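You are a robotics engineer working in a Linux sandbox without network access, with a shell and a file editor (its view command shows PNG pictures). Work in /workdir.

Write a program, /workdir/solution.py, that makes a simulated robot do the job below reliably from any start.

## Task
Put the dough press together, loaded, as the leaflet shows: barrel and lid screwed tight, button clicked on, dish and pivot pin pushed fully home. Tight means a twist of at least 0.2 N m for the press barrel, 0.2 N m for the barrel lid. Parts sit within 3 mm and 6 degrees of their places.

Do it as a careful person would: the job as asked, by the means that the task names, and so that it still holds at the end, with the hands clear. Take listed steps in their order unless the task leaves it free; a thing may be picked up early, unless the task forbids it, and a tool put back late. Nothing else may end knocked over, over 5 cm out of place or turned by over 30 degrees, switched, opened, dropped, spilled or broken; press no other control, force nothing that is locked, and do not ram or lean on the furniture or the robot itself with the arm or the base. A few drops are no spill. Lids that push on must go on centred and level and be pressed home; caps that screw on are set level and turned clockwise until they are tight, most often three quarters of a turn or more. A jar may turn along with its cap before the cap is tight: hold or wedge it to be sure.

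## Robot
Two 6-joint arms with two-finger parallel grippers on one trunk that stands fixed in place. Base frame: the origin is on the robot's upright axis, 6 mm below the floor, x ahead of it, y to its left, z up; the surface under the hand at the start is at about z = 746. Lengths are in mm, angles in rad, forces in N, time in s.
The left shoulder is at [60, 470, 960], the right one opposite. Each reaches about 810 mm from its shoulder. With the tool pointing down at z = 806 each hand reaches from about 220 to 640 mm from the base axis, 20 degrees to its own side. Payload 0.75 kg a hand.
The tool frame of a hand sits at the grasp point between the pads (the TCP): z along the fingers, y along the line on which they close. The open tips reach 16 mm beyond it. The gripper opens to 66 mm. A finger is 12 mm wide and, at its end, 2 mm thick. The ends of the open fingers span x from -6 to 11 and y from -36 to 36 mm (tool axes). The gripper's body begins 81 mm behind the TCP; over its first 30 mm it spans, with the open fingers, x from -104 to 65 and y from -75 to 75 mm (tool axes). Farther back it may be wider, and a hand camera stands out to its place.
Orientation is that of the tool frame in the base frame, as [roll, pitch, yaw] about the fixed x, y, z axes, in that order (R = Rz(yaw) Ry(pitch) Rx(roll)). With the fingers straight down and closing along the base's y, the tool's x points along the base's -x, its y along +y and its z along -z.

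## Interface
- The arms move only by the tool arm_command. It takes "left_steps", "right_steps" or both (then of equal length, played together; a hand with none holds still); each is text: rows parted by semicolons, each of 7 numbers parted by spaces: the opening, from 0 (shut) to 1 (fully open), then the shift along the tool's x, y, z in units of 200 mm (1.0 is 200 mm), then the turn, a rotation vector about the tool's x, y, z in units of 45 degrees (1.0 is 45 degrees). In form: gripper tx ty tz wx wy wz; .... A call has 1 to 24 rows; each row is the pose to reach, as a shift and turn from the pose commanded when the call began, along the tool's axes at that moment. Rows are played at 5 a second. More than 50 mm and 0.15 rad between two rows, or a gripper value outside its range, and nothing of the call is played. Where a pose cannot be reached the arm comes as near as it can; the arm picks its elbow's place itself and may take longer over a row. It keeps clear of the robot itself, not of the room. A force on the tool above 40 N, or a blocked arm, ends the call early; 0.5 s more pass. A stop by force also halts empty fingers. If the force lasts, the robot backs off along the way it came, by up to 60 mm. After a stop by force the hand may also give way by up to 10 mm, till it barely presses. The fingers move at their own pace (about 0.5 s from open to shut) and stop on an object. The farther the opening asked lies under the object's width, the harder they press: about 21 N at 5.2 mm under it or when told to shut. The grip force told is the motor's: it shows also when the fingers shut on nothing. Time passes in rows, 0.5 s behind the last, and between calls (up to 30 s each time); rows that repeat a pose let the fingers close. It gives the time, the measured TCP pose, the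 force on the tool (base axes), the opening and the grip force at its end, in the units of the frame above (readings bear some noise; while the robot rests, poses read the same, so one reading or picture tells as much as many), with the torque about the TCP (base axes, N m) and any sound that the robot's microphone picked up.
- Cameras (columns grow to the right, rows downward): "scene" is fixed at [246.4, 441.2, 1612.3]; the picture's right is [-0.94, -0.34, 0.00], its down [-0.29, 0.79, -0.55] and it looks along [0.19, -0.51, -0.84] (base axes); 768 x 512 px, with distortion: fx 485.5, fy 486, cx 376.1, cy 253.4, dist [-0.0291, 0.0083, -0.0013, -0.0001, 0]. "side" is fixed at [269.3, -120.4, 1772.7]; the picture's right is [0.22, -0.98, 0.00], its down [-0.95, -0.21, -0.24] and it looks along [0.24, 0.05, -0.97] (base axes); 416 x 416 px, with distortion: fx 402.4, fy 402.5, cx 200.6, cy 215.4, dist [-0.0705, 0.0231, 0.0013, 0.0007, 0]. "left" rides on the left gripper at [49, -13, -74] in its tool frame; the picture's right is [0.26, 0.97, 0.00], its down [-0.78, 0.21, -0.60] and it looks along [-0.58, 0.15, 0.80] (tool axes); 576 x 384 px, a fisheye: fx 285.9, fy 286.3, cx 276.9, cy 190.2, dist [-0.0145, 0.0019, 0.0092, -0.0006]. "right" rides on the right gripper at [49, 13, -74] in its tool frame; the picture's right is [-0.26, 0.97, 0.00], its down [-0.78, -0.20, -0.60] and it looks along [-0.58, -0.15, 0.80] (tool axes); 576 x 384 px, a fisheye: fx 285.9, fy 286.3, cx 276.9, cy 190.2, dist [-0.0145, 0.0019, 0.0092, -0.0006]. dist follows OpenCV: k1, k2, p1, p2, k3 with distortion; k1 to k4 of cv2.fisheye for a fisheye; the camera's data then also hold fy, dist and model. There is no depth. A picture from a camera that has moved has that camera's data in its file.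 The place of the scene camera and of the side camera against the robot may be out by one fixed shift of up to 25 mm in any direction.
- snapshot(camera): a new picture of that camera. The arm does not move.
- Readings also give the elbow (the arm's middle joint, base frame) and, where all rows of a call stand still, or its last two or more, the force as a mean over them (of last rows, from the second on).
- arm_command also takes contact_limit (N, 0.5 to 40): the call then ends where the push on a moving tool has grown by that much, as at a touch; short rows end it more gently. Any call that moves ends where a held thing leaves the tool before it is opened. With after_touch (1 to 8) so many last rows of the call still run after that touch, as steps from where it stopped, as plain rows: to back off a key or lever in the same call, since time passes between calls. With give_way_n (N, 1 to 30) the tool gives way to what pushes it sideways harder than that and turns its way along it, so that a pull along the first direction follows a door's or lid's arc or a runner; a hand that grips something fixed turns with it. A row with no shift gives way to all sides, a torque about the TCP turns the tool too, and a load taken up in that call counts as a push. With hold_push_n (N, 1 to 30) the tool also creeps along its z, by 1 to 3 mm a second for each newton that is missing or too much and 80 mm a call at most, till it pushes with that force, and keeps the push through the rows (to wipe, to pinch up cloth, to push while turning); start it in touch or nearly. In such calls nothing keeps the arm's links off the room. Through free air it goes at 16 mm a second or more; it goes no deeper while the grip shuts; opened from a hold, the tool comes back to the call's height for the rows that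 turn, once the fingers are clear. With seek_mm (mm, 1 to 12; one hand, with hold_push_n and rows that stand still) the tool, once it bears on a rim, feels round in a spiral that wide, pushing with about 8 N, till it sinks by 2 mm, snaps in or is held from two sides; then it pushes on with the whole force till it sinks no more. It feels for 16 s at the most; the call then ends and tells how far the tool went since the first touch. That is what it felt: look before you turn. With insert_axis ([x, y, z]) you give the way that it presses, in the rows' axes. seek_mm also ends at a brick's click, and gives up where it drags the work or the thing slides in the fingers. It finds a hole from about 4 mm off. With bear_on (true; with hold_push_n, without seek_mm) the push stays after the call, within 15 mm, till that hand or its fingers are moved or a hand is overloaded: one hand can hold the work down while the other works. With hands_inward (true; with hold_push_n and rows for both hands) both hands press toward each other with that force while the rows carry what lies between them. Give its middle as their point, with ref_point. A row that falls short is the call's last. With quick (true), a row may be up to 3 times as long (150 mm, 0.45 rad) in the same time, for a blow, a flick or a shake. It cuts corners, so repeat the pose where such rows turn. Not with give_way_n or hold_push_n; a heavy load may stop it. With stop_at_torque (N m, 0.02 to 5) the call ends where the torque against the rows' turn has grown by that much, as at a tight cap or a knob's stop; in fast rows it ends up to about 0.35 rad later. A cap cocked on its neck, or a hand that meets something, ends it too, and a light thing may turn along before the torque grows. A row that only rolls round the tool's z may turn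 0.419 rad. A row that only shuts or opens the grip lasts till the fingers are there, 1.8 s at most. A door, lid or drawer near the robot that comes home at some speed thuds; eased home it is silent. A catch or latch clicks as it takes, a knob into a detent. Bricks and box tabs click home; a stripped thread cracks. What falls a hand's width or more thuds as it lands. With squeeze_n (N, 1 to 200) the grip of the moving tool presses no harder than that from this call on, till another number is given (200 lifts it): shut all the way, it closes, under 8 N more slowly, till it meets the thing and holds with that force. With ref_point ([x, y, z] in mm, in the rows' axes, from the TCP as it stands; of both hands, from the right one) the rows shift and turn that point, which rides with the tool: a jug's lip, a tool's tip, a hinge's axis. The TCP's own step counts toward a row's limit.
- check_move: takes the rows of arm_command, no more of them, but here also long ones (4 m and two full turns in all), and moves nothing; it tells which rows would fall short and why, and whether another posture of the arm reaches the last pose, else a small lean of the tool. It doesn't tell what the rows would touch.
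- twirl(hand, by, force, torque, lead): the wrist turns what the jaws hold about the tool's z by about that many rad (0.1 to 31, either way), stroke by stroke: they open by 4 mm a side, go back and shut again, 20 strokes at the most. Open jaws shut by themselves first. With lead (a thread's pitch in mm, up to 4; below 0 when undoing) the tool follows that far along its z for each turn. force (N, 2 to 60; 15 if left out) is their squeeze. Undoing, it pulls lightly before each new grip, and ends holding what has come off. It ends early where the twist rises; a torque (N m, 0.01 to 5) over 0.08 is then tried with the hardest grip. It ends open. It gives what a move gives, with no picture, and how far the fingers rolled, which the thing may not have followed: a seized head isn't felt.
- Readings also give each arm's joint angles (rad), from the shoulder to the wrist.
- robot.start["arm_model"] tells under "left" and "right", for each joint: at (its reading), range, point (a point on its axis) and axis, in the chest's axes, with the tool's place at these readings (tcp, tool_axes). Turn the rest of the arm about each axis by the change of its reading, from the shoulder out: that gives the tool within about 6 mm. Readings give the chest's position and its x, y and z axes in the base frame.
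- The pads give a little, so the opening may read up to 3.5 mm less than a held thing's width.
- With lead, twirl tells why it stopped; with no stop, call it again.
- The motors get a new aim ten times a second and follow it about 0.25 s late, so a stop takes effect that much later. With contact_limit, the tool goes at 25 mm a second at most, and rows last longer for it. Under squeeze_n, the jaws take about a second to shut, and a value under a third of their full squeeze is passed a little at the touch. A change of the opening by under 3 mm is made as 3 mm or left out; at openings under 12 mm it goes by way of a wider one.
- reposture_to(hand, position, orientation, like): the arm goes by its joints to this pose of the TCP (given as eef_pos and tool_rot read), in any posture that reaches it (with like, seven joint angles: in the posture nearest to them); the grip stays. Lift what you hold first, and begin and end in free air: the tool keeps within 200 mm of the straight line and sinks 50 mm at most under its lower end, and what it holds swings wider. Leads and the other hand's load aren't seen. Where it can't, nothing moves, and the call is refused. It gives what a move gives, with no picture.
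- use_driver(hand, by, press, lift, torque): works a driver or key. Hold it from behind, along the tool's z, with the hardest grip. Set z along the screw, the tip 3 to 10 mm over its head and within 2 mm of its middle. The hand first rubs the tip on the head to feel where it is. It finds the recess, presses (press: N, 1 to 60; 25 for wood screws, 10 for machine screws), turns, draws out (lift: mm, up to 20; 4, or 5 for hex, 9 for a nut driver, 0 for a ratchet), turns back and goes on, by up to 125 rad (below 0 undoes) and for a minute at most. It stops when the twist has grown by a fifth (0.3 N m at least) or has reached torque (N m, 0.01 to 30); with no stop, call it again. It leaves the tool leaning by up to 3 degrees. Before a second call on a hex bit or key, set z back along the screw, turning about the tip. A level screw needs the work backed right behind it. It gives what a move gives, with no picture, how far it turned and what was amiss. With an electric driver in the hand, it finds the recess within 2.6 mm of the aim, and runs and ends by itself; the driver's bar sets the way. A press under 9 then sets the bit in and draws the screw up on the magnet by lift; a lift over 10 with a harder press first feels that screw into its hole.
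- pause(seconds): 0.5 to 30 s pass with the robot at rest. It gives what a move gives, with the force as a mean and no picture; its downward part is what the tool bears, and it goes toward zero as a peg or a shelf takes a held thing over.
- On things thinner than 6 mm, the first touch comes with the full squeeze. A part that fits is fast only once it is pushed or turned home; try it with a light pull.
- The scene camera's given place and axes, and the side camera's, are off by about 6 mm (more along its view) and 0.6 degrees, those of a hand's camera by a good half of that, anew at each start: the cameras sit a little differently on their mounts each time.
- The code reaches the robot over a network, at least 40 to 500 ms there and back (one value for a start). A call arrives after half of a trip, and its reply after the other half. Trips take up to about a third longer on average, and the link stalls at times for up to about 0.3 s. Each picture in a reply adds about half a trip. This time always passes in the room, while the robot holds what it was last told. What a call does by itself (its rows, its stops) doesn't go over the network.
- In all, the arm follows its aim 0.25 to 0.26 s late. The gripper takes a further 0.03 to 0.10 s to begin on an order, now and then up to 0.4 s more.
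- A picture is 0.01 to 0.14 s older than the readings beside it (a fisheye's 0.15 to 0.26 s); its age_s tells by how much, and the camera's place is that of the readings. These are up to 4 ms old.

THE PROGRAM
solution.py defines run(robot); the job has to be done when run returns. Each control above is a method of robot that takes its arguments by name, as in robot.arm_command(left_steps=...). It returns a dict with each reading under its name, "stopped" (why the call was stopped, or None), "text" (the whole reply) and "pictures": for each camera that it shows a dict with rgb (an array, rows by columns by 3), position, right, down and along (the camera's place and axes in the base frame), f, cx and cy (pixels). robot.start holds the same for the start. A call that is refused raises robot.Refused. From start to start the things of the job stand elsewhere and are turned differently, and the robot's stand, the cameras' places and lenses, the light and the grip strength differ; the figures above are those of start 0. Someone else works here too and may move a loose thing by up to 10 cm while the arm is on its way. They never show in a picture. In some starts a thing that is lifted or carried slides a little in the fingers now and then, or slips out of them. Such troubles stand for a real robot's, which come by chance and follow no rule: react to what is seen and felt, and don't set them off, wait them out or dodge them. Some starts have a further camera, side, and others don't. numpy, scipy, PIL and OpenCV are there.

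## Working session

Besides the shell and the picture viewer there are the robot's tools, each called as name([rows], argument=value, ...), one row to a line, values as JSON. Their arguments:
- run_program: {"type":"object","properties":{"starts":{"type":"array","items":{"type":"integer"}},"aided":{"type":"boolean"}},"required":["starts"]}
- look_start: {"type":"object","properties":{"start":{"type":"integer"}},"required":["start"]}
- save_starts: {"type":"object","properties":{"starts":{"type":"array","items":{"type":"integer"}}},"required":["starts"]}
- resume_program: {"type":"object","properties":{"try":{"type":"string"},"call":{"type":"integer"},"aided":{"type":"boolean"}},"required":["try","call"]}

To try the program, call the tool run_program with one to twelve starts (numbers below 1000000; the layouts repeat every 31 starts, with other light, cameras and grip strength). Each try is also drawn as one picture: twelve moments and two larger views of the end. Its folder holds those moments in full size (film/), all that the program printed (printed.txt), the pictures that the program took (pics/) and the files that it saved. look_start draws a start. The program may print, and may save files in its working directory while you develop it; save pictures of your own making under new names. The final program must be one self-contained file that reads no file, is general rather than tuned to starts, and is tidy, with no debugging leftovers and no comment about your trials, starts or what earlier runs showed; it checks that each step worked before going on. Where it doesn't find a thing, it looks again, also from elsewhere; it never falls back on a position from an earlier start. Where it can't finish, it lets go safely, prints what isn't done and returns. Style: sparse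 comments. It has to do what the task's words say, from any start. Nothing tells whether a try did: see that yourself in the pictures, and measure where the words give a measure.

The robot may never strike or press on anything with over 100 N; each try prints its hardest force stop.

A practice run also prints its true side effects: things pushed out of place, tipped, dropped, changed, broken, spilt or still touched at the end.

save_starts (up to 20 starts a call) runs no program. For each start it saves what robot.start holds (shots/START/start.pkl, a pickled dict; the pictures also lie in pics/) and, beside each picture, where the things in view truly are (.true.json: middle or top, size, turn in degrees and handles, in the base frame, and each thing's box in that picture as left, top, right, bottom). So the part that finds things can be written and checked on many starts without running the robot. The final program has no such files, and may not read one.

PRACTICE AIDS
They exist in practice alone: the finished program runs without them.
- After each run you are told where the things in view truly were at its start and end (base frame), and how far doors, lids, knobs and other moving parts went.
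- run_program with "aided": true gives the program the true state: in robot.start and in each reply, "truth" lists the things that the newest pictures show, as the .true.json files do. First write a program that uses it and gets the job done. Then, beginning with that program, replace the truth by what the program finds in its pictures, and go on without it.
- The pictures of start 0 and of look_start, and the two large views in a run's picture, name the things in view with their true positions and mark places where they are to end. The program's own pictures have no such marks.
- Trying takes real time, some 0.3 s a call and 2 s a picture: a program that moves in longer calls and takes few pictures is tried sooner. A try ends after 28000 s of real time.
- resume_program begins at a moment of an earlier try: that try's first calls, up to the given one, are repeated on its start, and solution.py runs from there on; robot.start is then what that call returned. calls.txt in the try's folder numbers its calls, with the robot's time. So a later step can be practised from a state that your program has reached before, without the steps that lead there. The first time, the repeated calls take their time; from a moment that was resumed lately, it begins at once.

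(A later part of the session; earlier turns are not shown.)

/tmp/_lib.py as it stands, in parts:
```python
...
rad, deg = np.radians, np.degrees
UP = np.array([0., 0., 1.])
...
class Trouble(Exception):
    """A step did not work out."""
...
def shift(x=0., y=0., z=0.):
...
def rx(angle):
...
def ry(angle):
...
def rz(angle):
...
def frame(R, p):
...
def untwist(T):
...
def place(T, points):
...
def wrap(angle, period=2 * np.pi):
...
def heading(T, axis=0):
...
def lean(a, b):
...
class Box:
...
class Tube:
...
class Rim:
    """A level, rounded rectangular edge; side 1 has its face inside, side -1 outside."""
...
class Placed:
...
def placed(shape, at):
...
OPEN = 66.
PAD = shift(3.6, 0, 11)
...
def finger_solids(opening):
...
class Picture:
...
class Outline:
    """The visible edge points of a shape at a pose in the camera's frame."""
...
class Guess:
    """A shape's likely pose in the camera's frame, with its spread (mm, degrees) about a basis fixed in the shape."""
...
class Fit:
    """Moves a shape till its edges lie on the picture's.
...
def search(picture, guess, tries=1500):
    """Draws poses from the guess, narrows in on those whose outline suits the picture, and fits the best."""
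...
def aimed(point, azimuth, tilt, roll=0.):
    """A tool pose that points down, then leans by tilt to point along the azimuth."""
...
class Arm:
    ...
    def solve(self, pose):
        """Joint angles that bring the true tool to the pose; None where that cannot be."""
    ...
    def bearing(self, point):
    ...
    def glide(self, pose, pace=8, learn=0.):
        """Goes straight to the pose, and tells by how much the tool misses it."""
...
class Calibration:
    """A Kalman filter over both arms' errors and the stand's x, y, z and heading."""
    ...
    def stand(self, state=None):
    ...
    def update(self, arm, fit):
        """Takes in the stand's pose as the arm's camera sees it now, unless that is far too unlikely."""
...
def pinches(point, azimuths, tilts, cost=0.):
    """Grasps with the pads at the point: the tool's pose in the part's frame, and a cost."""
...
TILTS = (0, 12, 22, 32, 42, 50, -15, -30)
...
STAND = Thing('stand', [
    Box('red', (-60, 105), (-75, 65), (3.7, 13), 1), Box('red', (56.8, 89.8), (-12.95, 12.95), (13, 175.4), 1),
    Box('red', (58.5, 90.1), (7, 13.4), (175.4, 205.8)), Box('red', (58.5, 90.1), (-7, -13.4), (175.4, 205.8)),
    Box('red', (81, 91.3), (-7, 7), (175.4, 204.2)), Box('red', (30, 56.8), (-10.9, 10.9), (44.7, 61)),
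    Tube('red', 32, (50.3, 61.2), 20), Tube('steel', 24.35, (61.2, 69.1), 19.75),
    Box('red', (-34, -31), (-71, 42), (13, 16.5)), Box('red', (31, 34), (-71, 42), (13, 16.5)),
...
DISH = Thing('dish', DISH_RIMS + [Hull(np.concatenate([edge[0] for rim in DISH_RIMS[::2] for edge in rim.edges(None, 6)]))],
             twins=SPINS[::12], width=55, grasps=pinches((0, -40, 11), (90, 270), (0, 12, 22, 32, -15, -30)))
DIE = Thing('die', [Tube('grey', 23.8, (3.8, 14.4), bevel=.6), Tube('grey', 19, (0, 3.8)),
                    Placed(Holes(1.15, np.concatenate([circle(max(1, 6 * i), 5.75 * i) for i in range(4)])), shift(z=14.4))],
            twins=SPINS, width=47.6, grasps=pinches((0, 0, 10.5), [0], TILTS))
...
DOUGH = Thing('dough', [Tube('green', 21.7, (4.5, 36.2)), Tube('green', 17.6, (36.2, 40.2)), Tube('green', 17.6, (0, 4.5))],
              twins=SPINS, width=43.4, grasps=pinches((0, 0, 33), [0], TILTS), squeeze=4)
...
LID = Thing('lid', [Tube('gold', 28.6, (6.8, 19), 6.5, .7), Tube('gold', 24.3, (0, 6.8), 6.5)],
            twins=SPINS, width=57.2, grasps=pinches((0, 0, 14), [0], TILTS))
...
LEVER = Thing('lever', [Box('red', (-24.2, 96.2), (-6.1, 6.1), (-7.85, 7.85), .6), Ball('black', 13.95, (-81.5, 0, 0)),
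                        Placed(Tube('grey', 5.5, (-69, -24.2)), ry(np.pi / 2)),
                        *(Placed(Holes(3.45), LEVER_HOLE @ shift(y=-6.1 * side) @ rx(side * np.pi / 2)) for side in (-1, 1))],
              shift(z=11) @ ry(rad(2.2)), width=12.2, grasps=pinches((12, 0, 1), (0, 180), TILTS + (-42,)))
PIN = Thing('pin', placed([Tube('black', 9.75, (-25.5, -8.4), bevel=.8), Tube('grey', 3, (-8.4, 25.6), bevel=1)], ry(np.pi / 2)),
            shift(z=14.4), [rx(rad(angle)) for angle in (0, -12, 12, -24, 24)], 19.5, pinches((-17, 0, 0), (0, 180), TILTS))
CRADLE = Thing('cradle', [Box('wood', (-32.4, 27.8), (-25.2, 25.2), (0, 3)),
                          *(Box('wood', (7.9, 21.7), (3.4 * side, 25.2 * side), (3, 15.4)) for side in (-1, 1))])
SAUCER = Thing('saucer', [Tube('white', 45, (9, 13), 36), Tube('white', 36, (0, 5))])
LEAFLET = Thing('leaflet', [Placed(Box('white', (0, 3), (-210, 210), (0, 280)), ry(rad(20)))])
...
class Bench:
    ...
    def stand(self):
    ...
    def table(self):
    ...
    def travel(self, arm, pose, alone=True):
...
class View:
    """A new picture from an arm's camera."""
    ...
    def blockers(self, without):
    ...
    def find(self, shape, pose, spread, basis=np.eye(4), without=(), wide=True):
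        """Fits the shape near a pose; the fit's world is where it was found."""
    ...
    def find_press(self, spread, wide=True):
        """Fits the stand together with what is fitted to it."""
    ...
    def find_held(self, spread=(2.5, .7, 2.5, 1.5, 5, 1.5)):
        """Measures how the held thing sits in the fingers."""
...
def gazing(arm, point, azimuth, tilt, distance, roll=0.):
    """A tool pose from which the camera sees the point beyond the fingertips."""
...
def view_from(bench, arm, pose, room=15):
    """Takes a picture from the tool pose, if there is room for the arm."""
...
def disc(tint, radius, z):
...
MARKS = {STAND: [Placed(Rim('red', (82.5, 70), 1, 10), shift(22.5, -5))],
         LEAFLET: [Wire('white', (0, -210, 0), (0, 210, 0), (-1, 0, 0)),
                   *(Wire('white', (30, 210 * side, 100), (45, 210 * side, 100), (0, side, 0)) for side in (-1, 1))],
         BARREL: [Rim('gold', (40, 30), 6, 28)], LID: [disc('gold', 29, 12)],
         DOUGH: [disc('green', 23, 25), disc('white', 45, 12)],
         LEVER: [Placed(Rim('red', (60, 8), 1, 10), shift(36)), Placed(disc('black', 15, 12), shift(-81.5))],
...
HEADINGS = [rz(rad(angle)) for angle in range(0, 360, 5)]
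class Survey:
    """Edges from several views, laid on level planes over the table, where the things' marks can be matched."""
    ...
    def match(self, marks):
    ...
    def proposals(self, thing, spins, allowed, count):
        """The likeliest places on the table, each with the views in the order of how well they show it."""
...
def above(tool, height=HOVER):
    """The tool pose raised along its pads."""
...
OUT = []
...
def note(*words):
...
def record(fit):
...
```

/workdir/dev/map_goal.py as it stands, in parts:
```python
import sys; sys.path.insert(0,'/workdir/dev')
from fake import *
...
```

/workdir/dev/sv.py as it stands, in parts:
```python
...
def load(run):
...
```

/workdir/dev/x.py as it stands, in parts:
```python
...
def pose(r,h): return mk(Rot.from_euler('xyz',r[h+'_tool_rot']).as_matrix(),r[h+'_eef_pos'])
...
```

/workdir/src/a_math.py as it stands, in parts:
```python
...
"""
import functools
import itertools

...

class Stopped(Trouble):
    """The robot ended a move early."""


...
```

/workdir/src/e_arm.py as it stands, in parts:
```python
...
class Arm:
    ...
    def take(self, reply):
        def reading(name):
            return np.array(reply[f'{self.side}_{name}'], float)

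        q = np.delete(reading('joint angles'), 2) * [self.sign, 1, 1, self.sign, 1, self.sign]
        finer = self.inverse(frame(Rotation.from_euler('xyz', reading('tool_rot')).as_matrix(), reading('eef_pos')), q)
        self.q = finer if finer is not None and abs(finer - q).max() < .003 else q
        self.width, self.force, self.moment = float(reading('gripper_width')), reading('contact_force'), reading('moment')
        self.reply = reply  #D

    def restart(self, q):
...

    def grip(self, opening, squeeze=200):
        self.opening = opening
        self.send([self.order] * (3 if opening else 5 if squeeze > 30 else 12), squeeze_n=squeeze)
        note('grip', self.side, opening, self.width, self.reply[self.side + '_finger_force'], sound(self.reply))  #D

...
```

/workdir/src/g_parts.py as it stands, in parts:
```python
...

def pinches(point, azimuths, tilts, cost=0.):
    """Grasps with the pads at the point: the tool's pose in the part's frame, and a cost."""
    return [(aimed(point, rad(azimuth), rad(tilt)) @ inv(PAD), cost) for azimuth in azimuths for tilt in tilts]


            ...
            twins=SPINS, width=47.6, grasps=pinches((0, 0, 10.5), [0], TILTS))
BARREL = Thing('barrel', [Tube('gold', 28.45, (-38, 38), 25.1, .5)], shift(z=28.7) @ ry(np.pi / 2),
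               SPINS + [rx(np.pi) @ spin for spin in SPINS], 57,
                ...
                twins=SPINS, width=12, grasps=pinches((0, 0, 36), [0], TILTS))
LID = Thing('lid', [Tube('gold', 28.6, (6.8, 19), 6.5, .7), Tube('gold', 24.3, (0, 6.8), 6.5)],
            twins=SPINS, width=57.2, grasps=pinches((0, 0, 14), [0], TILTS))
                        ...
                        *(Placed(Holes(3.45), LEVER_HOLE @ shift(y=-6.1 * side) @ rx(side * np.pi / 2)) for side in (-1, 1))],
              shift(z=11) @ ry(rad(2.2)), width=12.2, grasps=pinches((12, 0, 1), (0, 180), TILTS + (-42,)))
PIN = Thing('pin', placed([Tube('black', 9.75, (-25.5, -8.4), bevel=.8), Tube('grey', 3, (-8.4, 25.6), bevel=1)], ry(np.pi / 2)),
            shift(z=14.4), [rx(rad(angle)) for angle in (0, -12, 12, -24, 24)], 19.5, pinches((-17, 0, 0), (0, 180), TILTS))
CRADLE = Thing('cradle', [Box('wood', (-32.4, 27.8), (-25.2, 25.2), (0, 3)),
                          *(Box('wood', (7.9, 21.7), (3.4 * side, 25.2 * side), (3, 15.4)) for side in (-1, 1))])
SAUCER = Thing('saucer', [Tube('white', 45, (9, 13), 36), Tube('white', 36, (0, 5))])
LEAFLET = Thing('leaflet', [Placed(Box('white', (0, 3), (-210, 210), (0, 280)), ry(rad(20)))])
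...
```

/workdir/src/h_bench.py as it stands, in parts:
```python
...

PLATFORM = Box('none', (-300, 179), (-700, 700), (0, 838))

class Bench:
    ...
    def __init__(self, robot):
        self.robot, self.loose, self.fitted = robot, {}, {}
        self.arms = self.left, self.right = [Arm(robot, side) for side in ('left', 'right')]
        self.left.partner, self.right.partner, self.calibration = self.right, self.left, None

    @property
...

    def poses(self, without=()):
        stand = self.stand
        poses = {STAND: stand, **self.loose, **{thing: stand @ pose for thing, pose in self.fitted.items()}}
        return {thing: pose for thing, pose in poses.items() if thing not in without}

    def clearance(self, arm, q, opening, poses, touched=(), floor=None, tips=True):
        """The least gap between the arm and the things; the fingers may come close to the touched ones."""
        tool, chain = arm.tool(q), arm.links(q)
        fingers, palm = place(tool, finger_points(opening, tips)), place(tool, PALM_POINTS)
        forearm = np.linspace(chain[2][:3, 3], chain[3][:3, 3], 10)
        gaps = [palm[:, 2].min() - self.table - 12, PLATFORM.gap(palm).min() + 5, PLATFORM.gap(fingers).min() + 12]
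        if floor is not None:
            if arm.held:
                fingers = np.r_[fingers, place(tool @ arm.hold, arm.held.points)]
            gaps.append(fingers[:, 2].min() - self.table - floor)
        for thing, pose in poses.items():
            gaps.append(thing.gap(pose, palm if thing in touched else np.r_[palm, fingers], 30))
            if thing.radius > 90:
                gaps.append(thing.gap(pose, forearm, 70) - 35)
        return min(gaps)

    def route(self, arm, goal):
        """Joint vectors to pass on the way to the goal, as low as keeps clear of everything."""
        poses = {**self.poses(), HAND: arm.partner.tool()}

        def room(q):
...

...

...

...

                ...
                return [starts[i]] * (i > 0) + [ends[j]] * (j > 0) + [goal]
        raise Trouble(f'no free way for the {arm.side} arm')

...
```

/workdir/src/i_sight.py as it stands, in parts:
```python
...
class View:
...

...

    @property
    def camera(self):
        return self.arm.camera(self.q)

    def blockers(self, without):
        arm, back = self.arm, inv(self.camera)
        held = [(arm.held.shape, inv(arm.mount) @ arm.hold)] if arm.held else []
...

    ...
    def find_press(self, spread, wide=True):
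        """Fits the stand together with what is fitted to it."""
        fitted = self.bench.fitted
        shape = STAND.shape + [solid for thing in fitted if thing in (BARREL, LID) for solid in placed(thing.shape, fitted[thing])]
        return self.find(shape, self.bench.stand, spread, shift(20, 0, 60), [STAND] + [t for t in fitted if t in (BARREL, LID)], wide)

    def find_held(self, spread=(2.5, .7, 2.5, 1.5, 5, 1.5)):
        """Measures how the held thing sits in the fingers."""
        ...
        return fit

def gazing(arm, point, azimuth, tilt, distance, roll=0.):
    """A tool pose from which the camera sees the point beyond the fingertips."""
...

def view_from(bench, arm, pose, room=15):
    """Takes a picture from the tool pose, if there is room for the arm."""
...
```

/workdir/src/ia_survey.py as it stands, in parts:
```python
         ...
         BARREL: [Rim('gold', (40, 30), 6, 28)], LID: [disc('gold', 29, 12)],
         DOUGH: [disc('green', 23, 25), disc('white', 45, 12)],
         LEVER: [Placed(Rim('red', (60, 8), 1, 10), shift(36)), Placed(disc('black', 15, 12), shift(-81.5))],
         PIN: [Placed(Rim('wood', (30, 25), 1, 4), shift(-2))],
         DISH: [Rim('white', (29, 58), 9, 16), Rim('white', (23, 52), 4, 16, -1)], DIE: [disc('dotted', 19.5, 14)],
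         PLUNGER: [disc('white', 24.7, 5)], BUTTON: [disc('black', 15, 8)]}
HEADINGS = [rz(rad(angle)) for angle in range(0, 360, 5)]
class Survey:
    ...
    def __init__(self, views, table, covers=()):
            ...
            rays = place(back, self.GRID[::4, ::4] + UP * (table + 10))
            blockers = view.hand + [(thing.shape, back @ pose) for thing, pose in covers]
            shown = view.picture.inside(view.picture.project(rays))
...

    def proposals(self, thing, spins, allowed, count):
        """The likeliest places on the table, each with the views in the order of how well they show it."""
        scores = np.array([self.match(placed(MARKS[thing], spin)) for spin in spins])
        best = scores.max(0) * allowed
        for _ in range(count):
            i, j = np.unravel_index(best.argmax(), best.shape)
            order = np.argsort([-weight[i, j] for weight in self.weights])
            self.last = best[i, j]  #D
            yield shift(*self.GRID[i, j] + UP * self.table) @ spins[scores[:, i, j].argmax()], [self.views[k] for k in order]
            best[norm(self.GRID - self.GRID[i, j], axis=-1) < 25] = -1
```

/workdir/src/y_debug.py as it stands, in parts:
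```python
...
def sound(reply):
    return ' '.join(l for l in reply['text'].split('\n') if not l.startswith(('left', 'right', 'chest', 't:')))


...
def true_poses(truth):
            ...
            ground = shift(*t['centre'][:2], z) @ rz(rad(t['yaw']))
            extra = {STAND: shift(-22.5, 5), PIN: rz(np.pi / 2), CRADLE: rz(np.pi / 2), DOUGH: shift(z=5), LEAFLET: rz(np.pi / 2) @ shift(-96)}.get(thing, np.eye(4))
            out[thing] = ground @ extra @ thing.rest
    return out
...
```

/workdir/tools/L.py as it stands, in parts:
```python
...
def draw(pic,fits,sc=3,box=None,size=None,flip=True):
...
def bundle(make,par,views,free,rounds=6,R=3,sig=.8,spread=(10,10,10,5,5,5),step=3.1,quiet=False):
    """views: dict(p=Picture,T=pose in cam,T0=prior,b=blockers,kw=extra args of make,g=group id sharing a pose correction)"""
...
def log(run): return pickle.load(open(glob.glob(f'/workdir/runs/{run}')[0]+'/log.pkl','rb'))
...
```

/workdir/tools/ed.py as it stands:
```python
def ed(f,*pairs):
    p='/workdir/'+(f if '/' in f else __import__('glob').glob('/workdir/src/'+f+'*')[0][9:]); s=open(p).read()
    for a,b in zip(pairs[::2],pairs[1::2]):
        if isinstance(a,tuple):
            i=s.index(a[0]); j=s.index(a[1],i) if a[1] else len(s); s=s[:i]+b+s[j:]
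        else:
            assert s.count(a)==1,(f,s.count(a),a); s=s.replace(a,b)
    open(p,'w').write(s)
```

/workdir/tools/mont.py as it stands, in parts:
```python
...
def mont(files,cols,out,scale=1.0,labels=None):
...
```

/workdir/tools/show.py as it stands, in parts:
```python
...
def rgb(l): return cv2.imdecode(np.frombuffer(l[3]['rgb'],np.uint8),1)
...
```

View /workdir/v/m.png

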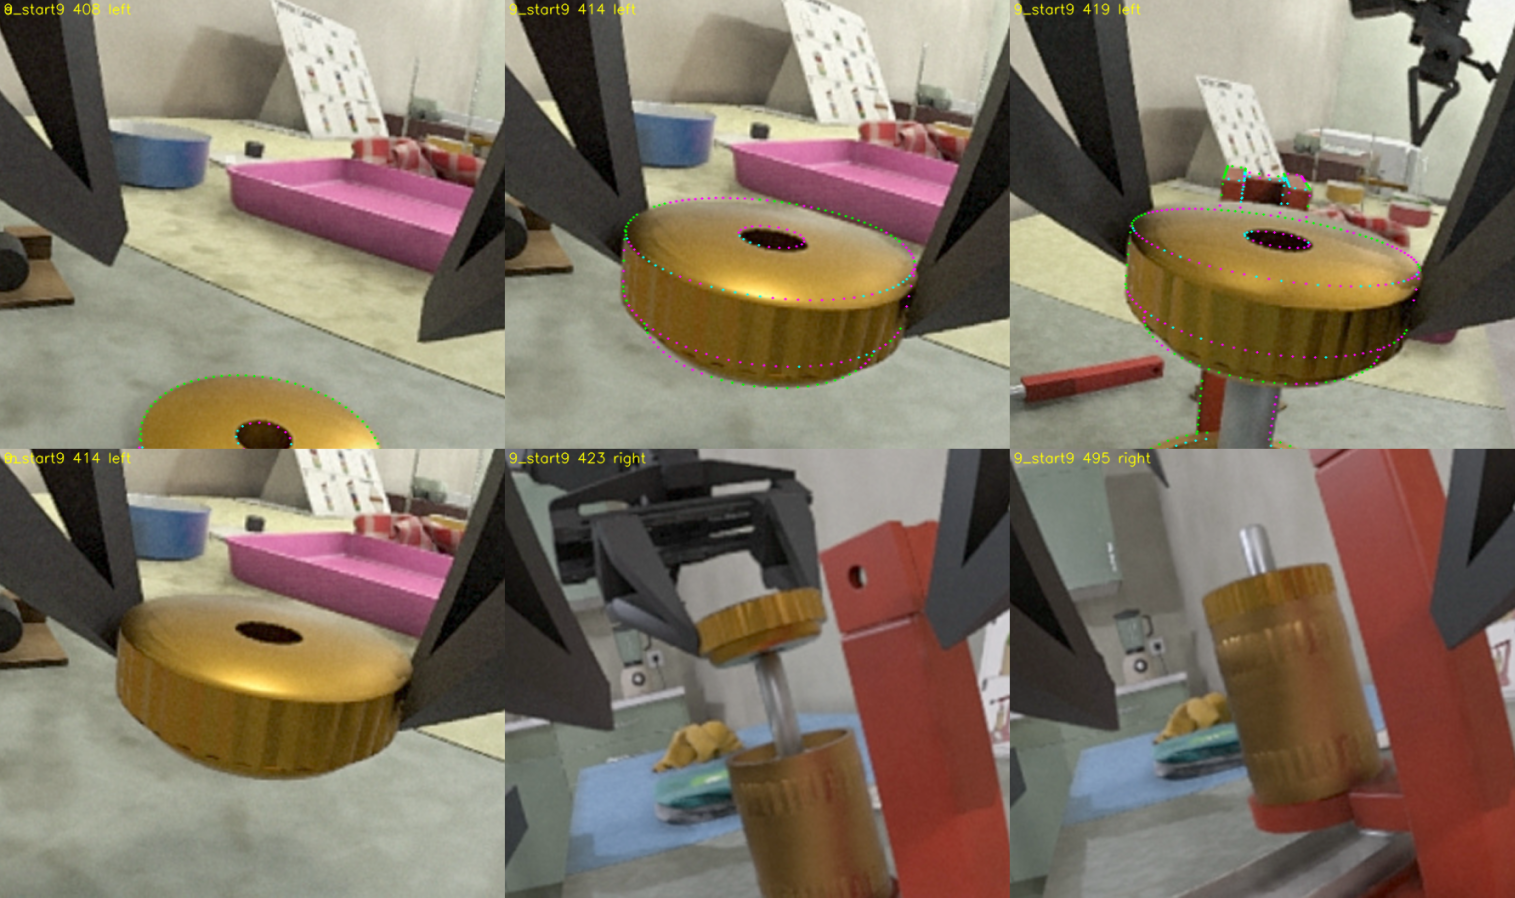

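```bash
cd /workdir && cat > /tmp/a.py <<'E'
import sys; sys.path.insert(0,'/workdir/dev')
from sv import *
S={l[2]:l for l in log('019_start9') if l[0]=='snap'}
def pic(l): return Picture({**l[3],'rgb':rgb(l)})
T0=S[414][8][0]['pose']
V=[dict(p=pic(S[c]),T=T0,b=[(finger_solids(S[c][5]),inv(S[c][6]))]) for c in (414,417,419)]
l=S[408]; V.append(dict(p=pic(l),T=l[8][0]['pose'],b=[(finger_solids(l[5]),inv(l[6]))]))
for n in range(12):
    b,W,P=load(f'024_start{n}')
    W=[(norm((v.camera-P[LID])[:3,3]),v) for v in W[4:]]; W.sort(key=lambda x:x[0])
    for d,v in W[:2]:
        f=v.find(LID.shape,P[LID],(3,3,2,.4,.4,.1),wide=False)
        if d<260 and f.count>50: V.append(dict(p=v.picture,T=f.pose,b=v.blockers([])))
print(len(V))
mk=lambda g:[Tube('gold',g['r'],(g['z1'],19),g['b'],g['bv']),Tube('gold',g['r2'],(0,g['z1']),g['b'])]
par=dict(r=28.6,z1=5.,b=6.3,bv=.7,r2=24.3)
for R,sig in((5,2),(3,1),(3,.8)): bundle(mk,par,V,['z1','b','bv','r2','r'],4,R,sig,(2,2,2,1,1,1),2)
F=[Fit(v['p'],Guess(mk(par),v['T'],(2,2,2,4,4,1),blockers=v['b'])) for v in V]; print([round(f.score,2) for f in F],[round(deg(lean(f.pose[:3,2],v['T0'][:3,2])),1) for f,v in zip(F,V)])
mont([draw(V[i]['p'],F[i],size=450) for i in (0,2,5)],3,'v/m.png')
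E
python3 /tmp/a.py
```

```text
4
inl 0.69 z1=5.43(0.38) b=6.52(0.25) bv=0.84(0.54) r2=23.38(0.42) r=28.96(0.27)
inl 0.76 z1=5.39(0.23) b=6.64(0.14) bv=1.13(0.32) r2=23.13(0.36) r=29.08(0.23)
inl 0.72 z1=5.31(0.20) b=6.64(0.11) bv=1.42(0.28) r2=23.00(0.35) r=29.09(0.22)
[np.float64(0.68), np.float64(0.75), np.float64(0.77), np.float64(0.8)] [np.float64(1.8), np.float64(2.9), np.float64(2.6), np.float64(0.4)]Traceback (most recent call last):
  File "/tmp/a.py", line 19, in <module>
    mont([draw(V[i]['p'],F[i],size=450) for i in (0,2,5)],3,'v/m.png')
               ~^^^
IndexError: list index out of range
```

View /workdir/v/m.png

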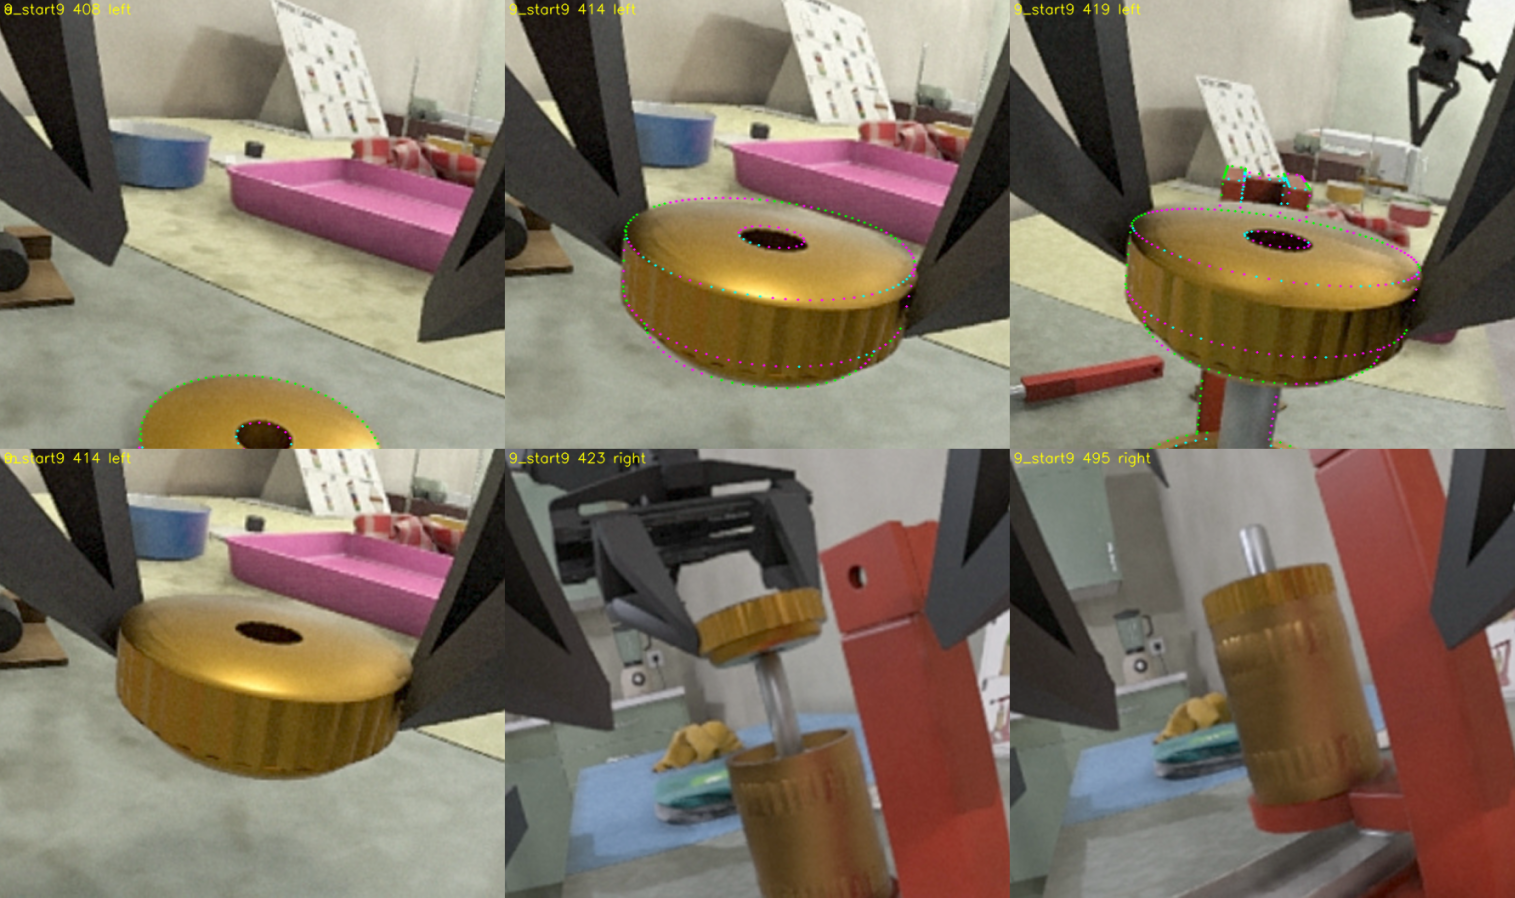

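```bash
cd /workdir && cp -r src /tmp/src_ctx4 && python3 - <<'E'
import sys; sys.path.insert(0,'tools')
from ed import ed
ed('a_','import functools\n','import copy\nimport functools\n')
ed('e_','''        self.reply = reply  #D
''','''        self.text = reply['text']
        self.reply = reply  #D
''','''    def grip(self''','''    def settle(self, pose, pace=4):
        """Glides to a pose in free air, and corrects what is left."""
        for _ in range(3):
            if norm(self.glide(pose, pace, .6)) < 1.8:
                break

    def grip(self''')
ed('g_',('def pinches','        eyes ='),'''def pinches(point, azimuths, tilts):
    """Grasps with the pads at the point, as the tool's poses in the part's frame."""
    return [aimed(point, rad(azimuth), rad(tilt)) @ inv(PAD) for azimuth in azimuths for tilt in tilts]


class Thing:
    """rests are its poses on the table, the usual one first; twins are the turns that leave it the same.

    It can be lifted by its grasps, and slid by its drags.
    """

    def __init__(self, name, shape, rests=(np.eye(4),), twins=(np.eye(4),), width=0., grasps=(), drags=(), squeeze=200):
        self.name, self.shape, self.rests, self.twins = name, shape, rests, twins
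        self.width, self.grasps, self.drags, self.squeeze, self.opening = width, grasps, drags, squeeze, min(OPEN, width + 18)
''','''

SPINS =''','''
    def spins_at(self, pose):
        return self.twins is SPINS and abs(pose[2, 2]) > .9


SPINS =''',("BARREL = Thing","DOUGH ="),'''BARREL_GRASPS = pinches((0, 0, 8), [0], (-35, -45, -55, -65, 35, 45, 55)) + pinches((0, 0, 28), [0], TILTS[:4])
BARREL = Thing('barrel', [Tube('gold', 28.45, (-38, 38), 25.1, .5)],
               [shift(z=28.7) @ ry(np.pi / 2), shift(z=38), shift(z=38) @ rx(np.pi)], SPINS, 57,
               BARREL_GRASPS + [rx(np.pi) @ grasp for grasp in BARREL_GRASPS],
               [grasp for z in (-26, 0, 26) for grasp in pinches((0, 0, z), [0], (-30, -45, -60, -75, -90, -105, -120, -135, -150))])
''',"Tube('gold', 28.6, (6.8, 19), 6.5, .7), Tube('gold', 24.3, (0, 6.8), 6.5)","Tube('gold', 28.8, (5.2, 19), 6.6, 1), Tube('gold', 24, (0, 5.2), 6.6)",
"shift(z=11) @ ry(rad(2.2)), width=12.2, grasps=pinches((12, 0, 1), (0, 180), TILTS + (-42,)))","""[shift(z=11) @ ry(rad(2.2))], width=12.2, grasps=pinches((12, 0, 1), (0, 180), TILTS + (-42,)),
              drags=[grasp for x in (-15, 45, 76) for grasp in pinches((x, 0, 2), (0, 180), TILTS)])""",
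"shift(z=14.4), [rx(rad(angle))","[shift(z=9.75)], [rx(rad(angle))",
"SAUCER =","IN_CRADLE, ON_SAUCER = shift(z=14.4), shift(z=5)\nSAUCER =")
ed('y_',"DOUGH: shift(z=5), ","DOUGH: shift(z=5), ","out[thing] = ground @ extra @ thing.rest","out[thing] = ground @ extra @ (IN_CRADLE if thing is PIN else thing.rests[0])",
"""return ' '.join(l for l in reply['text'].split('\\n') if not l.startswith(('left', 'right', 'chest', 't:')))""","""return ' '.join(l for l in reply['text'].split('\\n') if not l.startswith(('left', 'right', 'chest', 't:', 'stops so')))""")
ed('h_','''    def clearance(''','''    def supposing(self, stand, without=()):
        """A copy for planning, with the stand elsewhere."""
        other = copy.copy(self)
        other.calibration, other.loose = Calibration(self.arms, stand), self.poses([STAND, *self.fitted, *without])
        return other

    def clearance(''')
ed('i_',('    def find_held','def gazing'),'''    def find_held(self):
        """Measures how the held thing sits in the fingers; it is taken to have slid only where that fits clearly better."""
        arm = self.arm
        fit, wide = (search(self.picture, Guess(arm.held.shape, inv(arm.mount) @ arm.hold, spread, inv(arm.hold) @ PAD, self.hand))
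                     for spread in ((2.5, .7, 2.5, 1, 1, 1), (6, .7, 6, 3, 12, 3)))
        change = untwist(inv(PAD) @ arm.mount @ fit.pose @ inv(arm.hold) @ PAD)  #D
        other = untwist(inv(PAD) @ arm.mount @ wide.pose @ inv(arm.hold) @ PAD)  #D
        note('  held', arm.held.name, 'score', fit.score, fit.merit, 'n', fit.count, 'moved', change[:3], deg(change[3:]), 'wide', wide.score, wide.merit, other[:3], deg(other[3:]))  #D
        if wide.merit > fit.merit + .04:
            fit = wide
        self.fits.append(record(fit))  #D
        if fit.score > .45:
            arm.hold = arm.mount @ fit.pose


''',('def view_from',None),'''def view_from(bench, arm, pose, room=20):
    """Takes a picture from the tool pose, if the arm can get there."""
    q = arm.solve(pose)
    if q is None or bench.clearance(arm, q, OPEN, bench.poses(), floor=30) < room:
        return None
    arm.opening = OPEN
    try:
        bench.travel(arm, pose)
    except Blocked:
        return None
    return View(bench, arm)


def views_of(bench, point, gazes, arms):
    for arm, gaze in itertools.product(arms, gazes):
        view = view_from(bench, arm, gazing(arm, point, *gaze))
        if view:
            yield view


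STAND_GAZES = ((0, 45, 300, 0), (35, 40, 280, 0), (-35, 40, 280, 0), (0, 15, 330, 60), (0, 20, 330, -60),
               (20, 55, 280, -40), (-20, 55, 280, 40), (0, 30, 380, 30), (0, 40, 380, -30))


def measure_stand(bench, arms, count, spread=20):
    """Looks at the stand from several sides; this also calibrates the arm. Gives up after three misses."""
    taken = []
    for view in views_of(bench, place(bench.stand, (25, 0, 70)), STAND_GAZES, arms):
        fit = view.find_press(np.array([1, 1, 1, .25, .25, .4]) * (spread if sum(taken) < 2 else 6))
        taken.append(fit.score > .55 and bench.calibration.update(view.arm, fit))
        note('  calibration', getattr(bench.calibration, 'surprise', 0.), view.arm.errors, bench.calibration.state[32:])  #D
        if sum(taken) == count or len(taken) - sum(taken) == 3:
            break
    return sum(taken) >= min(count, 3) and taken[-1]


def find_near(view, thing, pose, spread, wide=True):
    """Fits a thing that lies within some spreads of the pose."""
    shape = thing.shape + (placed(PIN.shape, IN_CRADLE) if thing is CRADLE else [])
    turning = 25 if thing is DIE else .1 if thing.spins_at(pose) else spread * min(2, 100 / thing.radius)
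    fit = view.find(shape, pose, (spread, spread, 2, .4, .4, turning), frame(pose.T, 0), [thing] + [PIN] * (thing is CRADLE), wide)
    fit.world = frame(rz(heading(fit.world @ inv(pose))) @ pose, fit.world[:3, 3])
    return fit
''')
ed('a_','class Stopped','class Blocked(Trouble):\n    """There is no free way."""\n\n\nclass Stopped')
ed('h_',"raise Trouble(f'no free way","raise Blocked(f'no free way")
ed('ia_',"""[disc('green', 23, 25), disc('white', 45, 12)]""","[disc('green', 23, 25)]","PIN: [Placed(Rim('wood'","CRADLE: [Placed(Rim('wood'","BUTTON: [disc('black', 15, 8)]}","BUTTON: [disc('black', 15, 8)], PIN: [Placed(disc('black', 11, 10), shift(-17))]}",
('    def proposals',None),'''    def proposals(self, thing, spins, allowed, count):
        """The likeliest places on the table."""
        scores = np.array([self.match(placed(MARKS[thing], spin)) for spin in spins])
        best = scores.max(0) * allowed
        for _ in range(count):
            i, j = np.unravel_index(best.argmax(), best.shape)
            yield shift(*self.GRID[i, j] + UP * self.table) @ spins[scores[:, i, j].argmax()]
            best[norm(self.GRID - self.GRID[i, j], axis=-1) < 25] = -1

    def judge(self, thing, pose):
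        """Fits the thing in the views that show the pose best; gives their joint merit and score, and the pose found."""
        def showing(view):
            seen = inv(view.camera) @ pose
            return Outline(view.picture, thing.shape, seen, view.blockers([thing]), 8).share ** 2 / norm(seen[:3, 3])

        first, *others = sorted(self.views, key=showing, reverse=True)[:3]
        fits = [find_near(first, thing, pose, 7)]
        fits += [find_near(view, thing, fits[0].world, 2, thing is DIE) for view in others]
        return *np.average([(fit.merit, fit.score) for fit in fits], 0, [1 + len(fit.outline.points) for fit in fits]), fits[0].world


def footprint_gap(thing, pose, points):
    """How far the points lie from the thing, seen from above."""
    planes = ConvexHull(place(pose, thing.points)[:, :2]).equations
    return (points[..., :2] @ planes[:, :2].T + planes[:, 2]).max(-1)


def find_stand(bench):
    """Seeks the stand from high above, wherever it may be."""
    for (x, y, azimuth), arm in itertools.product(((300, 150, 35), (330, 300, 35), (330, 300, 0), (270, 250, 70)), bench.arms):
        bench.travel(arm, aimed((x, -arm.sign * y, bench.table + 295), arm.sign * rad(azimuth), rad(5)))
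        view, middle = View(bench, arm), MARKS[STAND][0].at
        fit = max((view.find(bench.press, pose @ middle @ spin @ inv(middle), (10, 10, 15, 3, 3, 5), middle, list(bench.poses()))
                   for pose in Survey([view], bench.table).proposals(STAND, HEADINGS[:36], True, 2) for spin in SPINS[::6]),
                  key=lambda fit: fit.merit)
        if fit.score > .65 and fit.count > 400:
            return fit.world
    raise Trouble('the stand is not to be seen')


def candidates(bench, survey, thing):
    """Poses in which the thing may lie, away from the things that are known."""
    allowed = np.min([footprint_gap(*each, survey.GRID) for each in bench.poses([SAUCER] * (thing is DOUGH)).items()], 0) > 6
    if thing is LEAFLET:
        return list(survey.proposals(thing, HEADINGS[-5:] + HEADINGS[:6], abs(survey.GRID[..., 1] - bench.stand[1, 3]) < 320, 6))
    spins = SPINS[:1] if thing.spins_at(thing.rests[0]) else {LEVER: HEADINGS, PIN: SPINS[::2], CRADLE: SPINS[:6]}.get(thing, HEADINGS[:36:2])
    rests = {CRADLE: SPINS[::6], DOUGH: [ON_SAUCER]}.get(thing, thing.rests[:2])
    return [pose @ rest for pose in survey.proposals(thing, spins, allowed, 2 if len(rests) > 1 else 4) for rest in rests]


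def look_closely(bench, thing, pose):
    arms = sorted(bench.arms, key=lambda arm: norm(arm.shoulder - pose[:3, 3]))
    gazes = [(azimuth, tilt, distance) for distance in (180, 240) for tilt in (5, 20, 35) for azimuth in (0, -30, 30)]
    for view in itertools.islice(views_of(bench, place(pose, thing.middle), gazes, arms), 2):
        fit = find_near(view, thing, pose, 7)
        if fit.score > .6 and fit.count > 25:
            return fit.world


def locate(bench, survey, thing):
    """Checks the thing's last known place, else seeks it; a doubtful find gets a closer look."""
    known = bench.loose.pop(thing, bench.loose[CRADLE] @ IN_CRADLE if thing is PIN else None)
    finds = [] if known is None else [survey.judge(thing, known)]
    if not finds or finds[0][1] < .7:
        finds += [survey.judge(thing, pose) for pose in candidates(bench, survey, thing)]
    for merit, score, pose in sorted(finds, key=lambda find: -find[0])[:4]:
        note('LOCATE', thing.name, pose[:2, 3], 'merit', merit, 'score', score, 'others', np.sort([f[0] for f in finds if norm(f[2] - pose) > 12])[::-1][:2])  #D
        if score < .7 and thing is not LEAFLET:
            pose = look_closely(bench, thing, pose)
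        if pose is not None:
            bench.loose[thing] = pose
            return
    raise Trouble(f'the {thing.name} is not to be seen')


def look_around(bench):
    """Finds every loose thing, and the part of the table that is known to bear things."""
    views = []
    for arm in sorted(bench.arms, key=lambda arm: -arm.q[0] * arm.sign):
        for x, y, tilt in ((560, 0, 18), (320, 0, 0), (320, 170, -5), (560, 170, 8), (560, 340, 8), (320, 340, -5)):
            point = np.array([x, -arm.sign * y, bench.table])
            views.append(view_from(bench, arm, gazing(arm, point, -deg(arm.bearing(point)) * y / 400, tilt, 360)))
    survey = Survey([view for view in views if view], bench.table, [(bench.press, bench.stand)])
    for thing in MARKS:
        if thing is not STAND and thing not in bench.fitted:
            locate(bench, survey, thing)
        if thing is DOUGH and SAUCER not in bench.loose:
            bench.loose[SAUCER] = bench.loose[DOUGH] @ inv(ON_SAUCER)
    if bench.ground is None:
        bench.ground = ground_of(bench)


def ground_of(bench):
    axes = rz(heading(bench.loose[LEAFLET]))
    points = np.concatenate([place(inv(axes) @ pose, thing.points) for thing, pose in bench.poses().items()])
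    return Placed(Box('none', *zip(points.min(0)[:2], points.max(0)[:2]), (-9999, 9999)), axes)
''',"blockers = view.hand + [(thing.shape, back @ pose) for thing, pose in covers]","blockers = view.hand + [(shape, back @ pose) for shape, pose in covers]")
ed('h_','''    def poses(''','''    @property
    def press(self):
        """The stand's shape with the large parts that are fitted to it."""
        return STAND.shape + [solid for thing in (BARREL, LID) if thing in self.fitted for solid in placed(thing.shape, self.fitted[thing])]

    def poses(''',"self.robot, self.loose, self.fitted = robot, {}, {}","self.robot, self.loose, self.fitted, self.ground = robot, {}, {}, None",
"""        self.left.partner, self.right.partner, self.calibration = self.right, self.left, None
""","""        self.left.partner, self.right.partner = self.right, self.left
        self.calibration = Calibration(self.arms, shift(2000, 0, TABLE))
""","PLATFORM = ","TABLE = 746.\nPLATFORM = ")
ed('i_',("        fitted = self.bench.fitted\n","    def find_held"),"""        return self.find(self.bench.press, self.bench.stand, spread, shift(20, 0, 60), [STAND, *{BARREL, LID} & set(self.bench.fitted)], wide)

""")
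E
cat > dev/t_detect.py <<'E'
import sys; sys.path.insert(0,'/workdir/dev')
from sv import *
import io
from multiprocessing import Pool
L.look_closely=lambda b,t,p:p
def one(n):
    b,V,P=load(f'024_start{n}'); t0=time.time(); o=io.StringIO(); OUT[:]=[o]
    s=Survey([v for v in V[4:] if not v.nf],b.table,[(STAND.shape,b.stand)]); out=f'{n:2d} '
    for t in list(MARKS)[1:]:
        locate(b,s,t)
        if t is DOUGH: b.loose[SAUCER]=b.loose[DOUGH]@inv(ON_SAUCER)
        l=[l for l in o.getvalue().split('\n') if 'LOCATE' in l][-1].replace('[',' ').replace(']',' ').split(); i=l.index('merit')
        yaw=0 if t.spins_at(P[t]) else deg(wrap(heading(b.loose[t]@inv(P[t])),np.pi if t in(DISH,BARREL) else 2*np.pi))
        out+=f'|{t.name[:3]}{norm((b.loose[t]-P[t])[:2,3]):3.0f}{abs(yaw):2.0f} {l[i+3][-2:]} {l[i+1][-2:]}/{(l+["--"])[i+5][-2:]}'
    print(out,round(time.time()-t0),flush=True)
with Pool(2) as p: p.map(one,range(12),1)
E
python3 dev/t_detect.py
```

```text
 1 |lea340 7 35 22/21|bar  2 0 90 58/14|lid  2 0 92 59/25|dou  1 0 94 60/17|lev  4 1 88 63/45|cra  3 1 92 50/16|dis  0 0 74 53/25|die  2 0 84 51/21|plu373 0 37 22/17|but  4 0 96 63/21|pin16385 35 21/.2 10
 0 |lea  2 1 76 61/51|bar  1 0 95 63/16|lid  1 0 95 64/29|dou  1 0 91 61/19|lev  1 1 83 62/48|cra  1 1 89 58/21|dis  0 1 74 58/39|die  1 0 94 60/17|plu  2 0 87 59/21|but  1 0 99 68/25|pin  0 2 86 53/-- 10
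 2 |lea  6 1 71 54/42|bar22150 34 24/23|lid  2 0 95 63/25|dou  6 0 91 57/16|lev  3 1 87 64/49|cra  2 1 90 58/.3|dis  4 1 80 57/24|die  1 0 70 37/15|plu  3 0 86 58/18|but  1 0 98 66/23|pin  2 2 90 55/-- 11
 3 |lea569 9 54 46/38|bar  0 0 80 52/15|lid  1 0 93 60/26|dou  1 0 94 61/17|lev  0 0 83 58/49|cra  2 1 80 49/05|dis  2 0 72 53/23|die  1 0 74 48/18|plu  1 0 88 58/23|but531 0 38 25/18|pin  2 1 84 48/-- 10
 5 |lea  2 1 75 62/49|bar  3 0 81 48/15|lid  3 0 82 54/25|dou  1 0 88 54/11|lev  2 0 82 59/47|cra  2 0 88 56/15|dis  2 0 78 53/.2|die  1 0 34 21/16|plu  1 0 87 57/19|but  1 0 87 49/.3|pin  2 1 81 47/-- 10
 4 |lea639 9 50 42/41|bar 2476 27 18/18|lid  1 0 93 61/25|dou  5 0 95 63/.1|lev  2 0 80 59/47|cra  2 1 84 56/.2|dis  5 0 63 48/33|die  0 0 42 25/18|plu  4 0 87 57/19|but  2 0 97 65/28|pin  2 1 81 53/-- 11
 6 |lea  2 0 67 53/43|bar  2 0 89 59/16|lid  1 0 98 63/22|dou  1 0 94 62/16|lev  2 0 84 61/49|cra  1 0 86 54/14|dis  2 0 83 60/18|die  1 0 70 40/17|plu  1 0 92 64/18|but  2 0 99 66/24|pin  2 3 84 50/-- 10
 7 |lea548 2 57 51/.5|bar  2 1 83 56/21|lid450 0 32 22/18|dou235 0 27 16/14|lev  3 0 79 57/39|cra  2 1 84 54/24|dis  3 0 73 48/25|die  5 0 52 31/17|plu  4 0 79 49/.2|but  2 0 98 61/27|pin  2 3 85 50/-- 10
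 8 |lea  2 1 62 53/41|bar  3 0 93 64/18|lid  2 0 95 63/.2|dou  0 0 91 56/19|lev  2 0 82 61/49|cra  2 1 88 57/21|dis  2 0 73 51/16|die  2 0 40 24/17|plu  2 0 88 60/.2|but  2 0 99 67/28|pin  3 2 84 52/-- 10
 9 |lea592 4 45 39/38|bar  1 1 85 58/19|lid573 0 42 25/.2|dou  5 0 93 62/14|lev  1 1 82 59/45|cra  1 2 88 54/23|dis  6 0 76 50/19|die  4 0 59 32/23|plu  1 0 80 53/.2|but  2 0 97 68/28|pin  1 2 85 52/-- 11
10 |lea  1 0 67 52/45|bar  1 0 91 59/18|lid  2 0 98 64/24|dou  2 0 92 62/14|lev  2 1 80 60/48|cra  3 1 88 54/--|dis  3 0 77 57/24|die  2 0 34 22/14|plu  3 0 88 58/19|but  1 0 94 58/26|pin  1 1 88 54/-- 10
11 |lea  2 1 68 56/28|bar  1 0 83 54/18|lid  2 0 97 63/28|dou  3 0 91 59/13|lev  2 1 76 55/47|cra  3 0 86 55/17|dis  3 1 72 51/.2|die  1 0 62 33/14|plu  3 0 83 55/17|but  1 0 92 54/22|pin  3 2 86 52/-- 10
```

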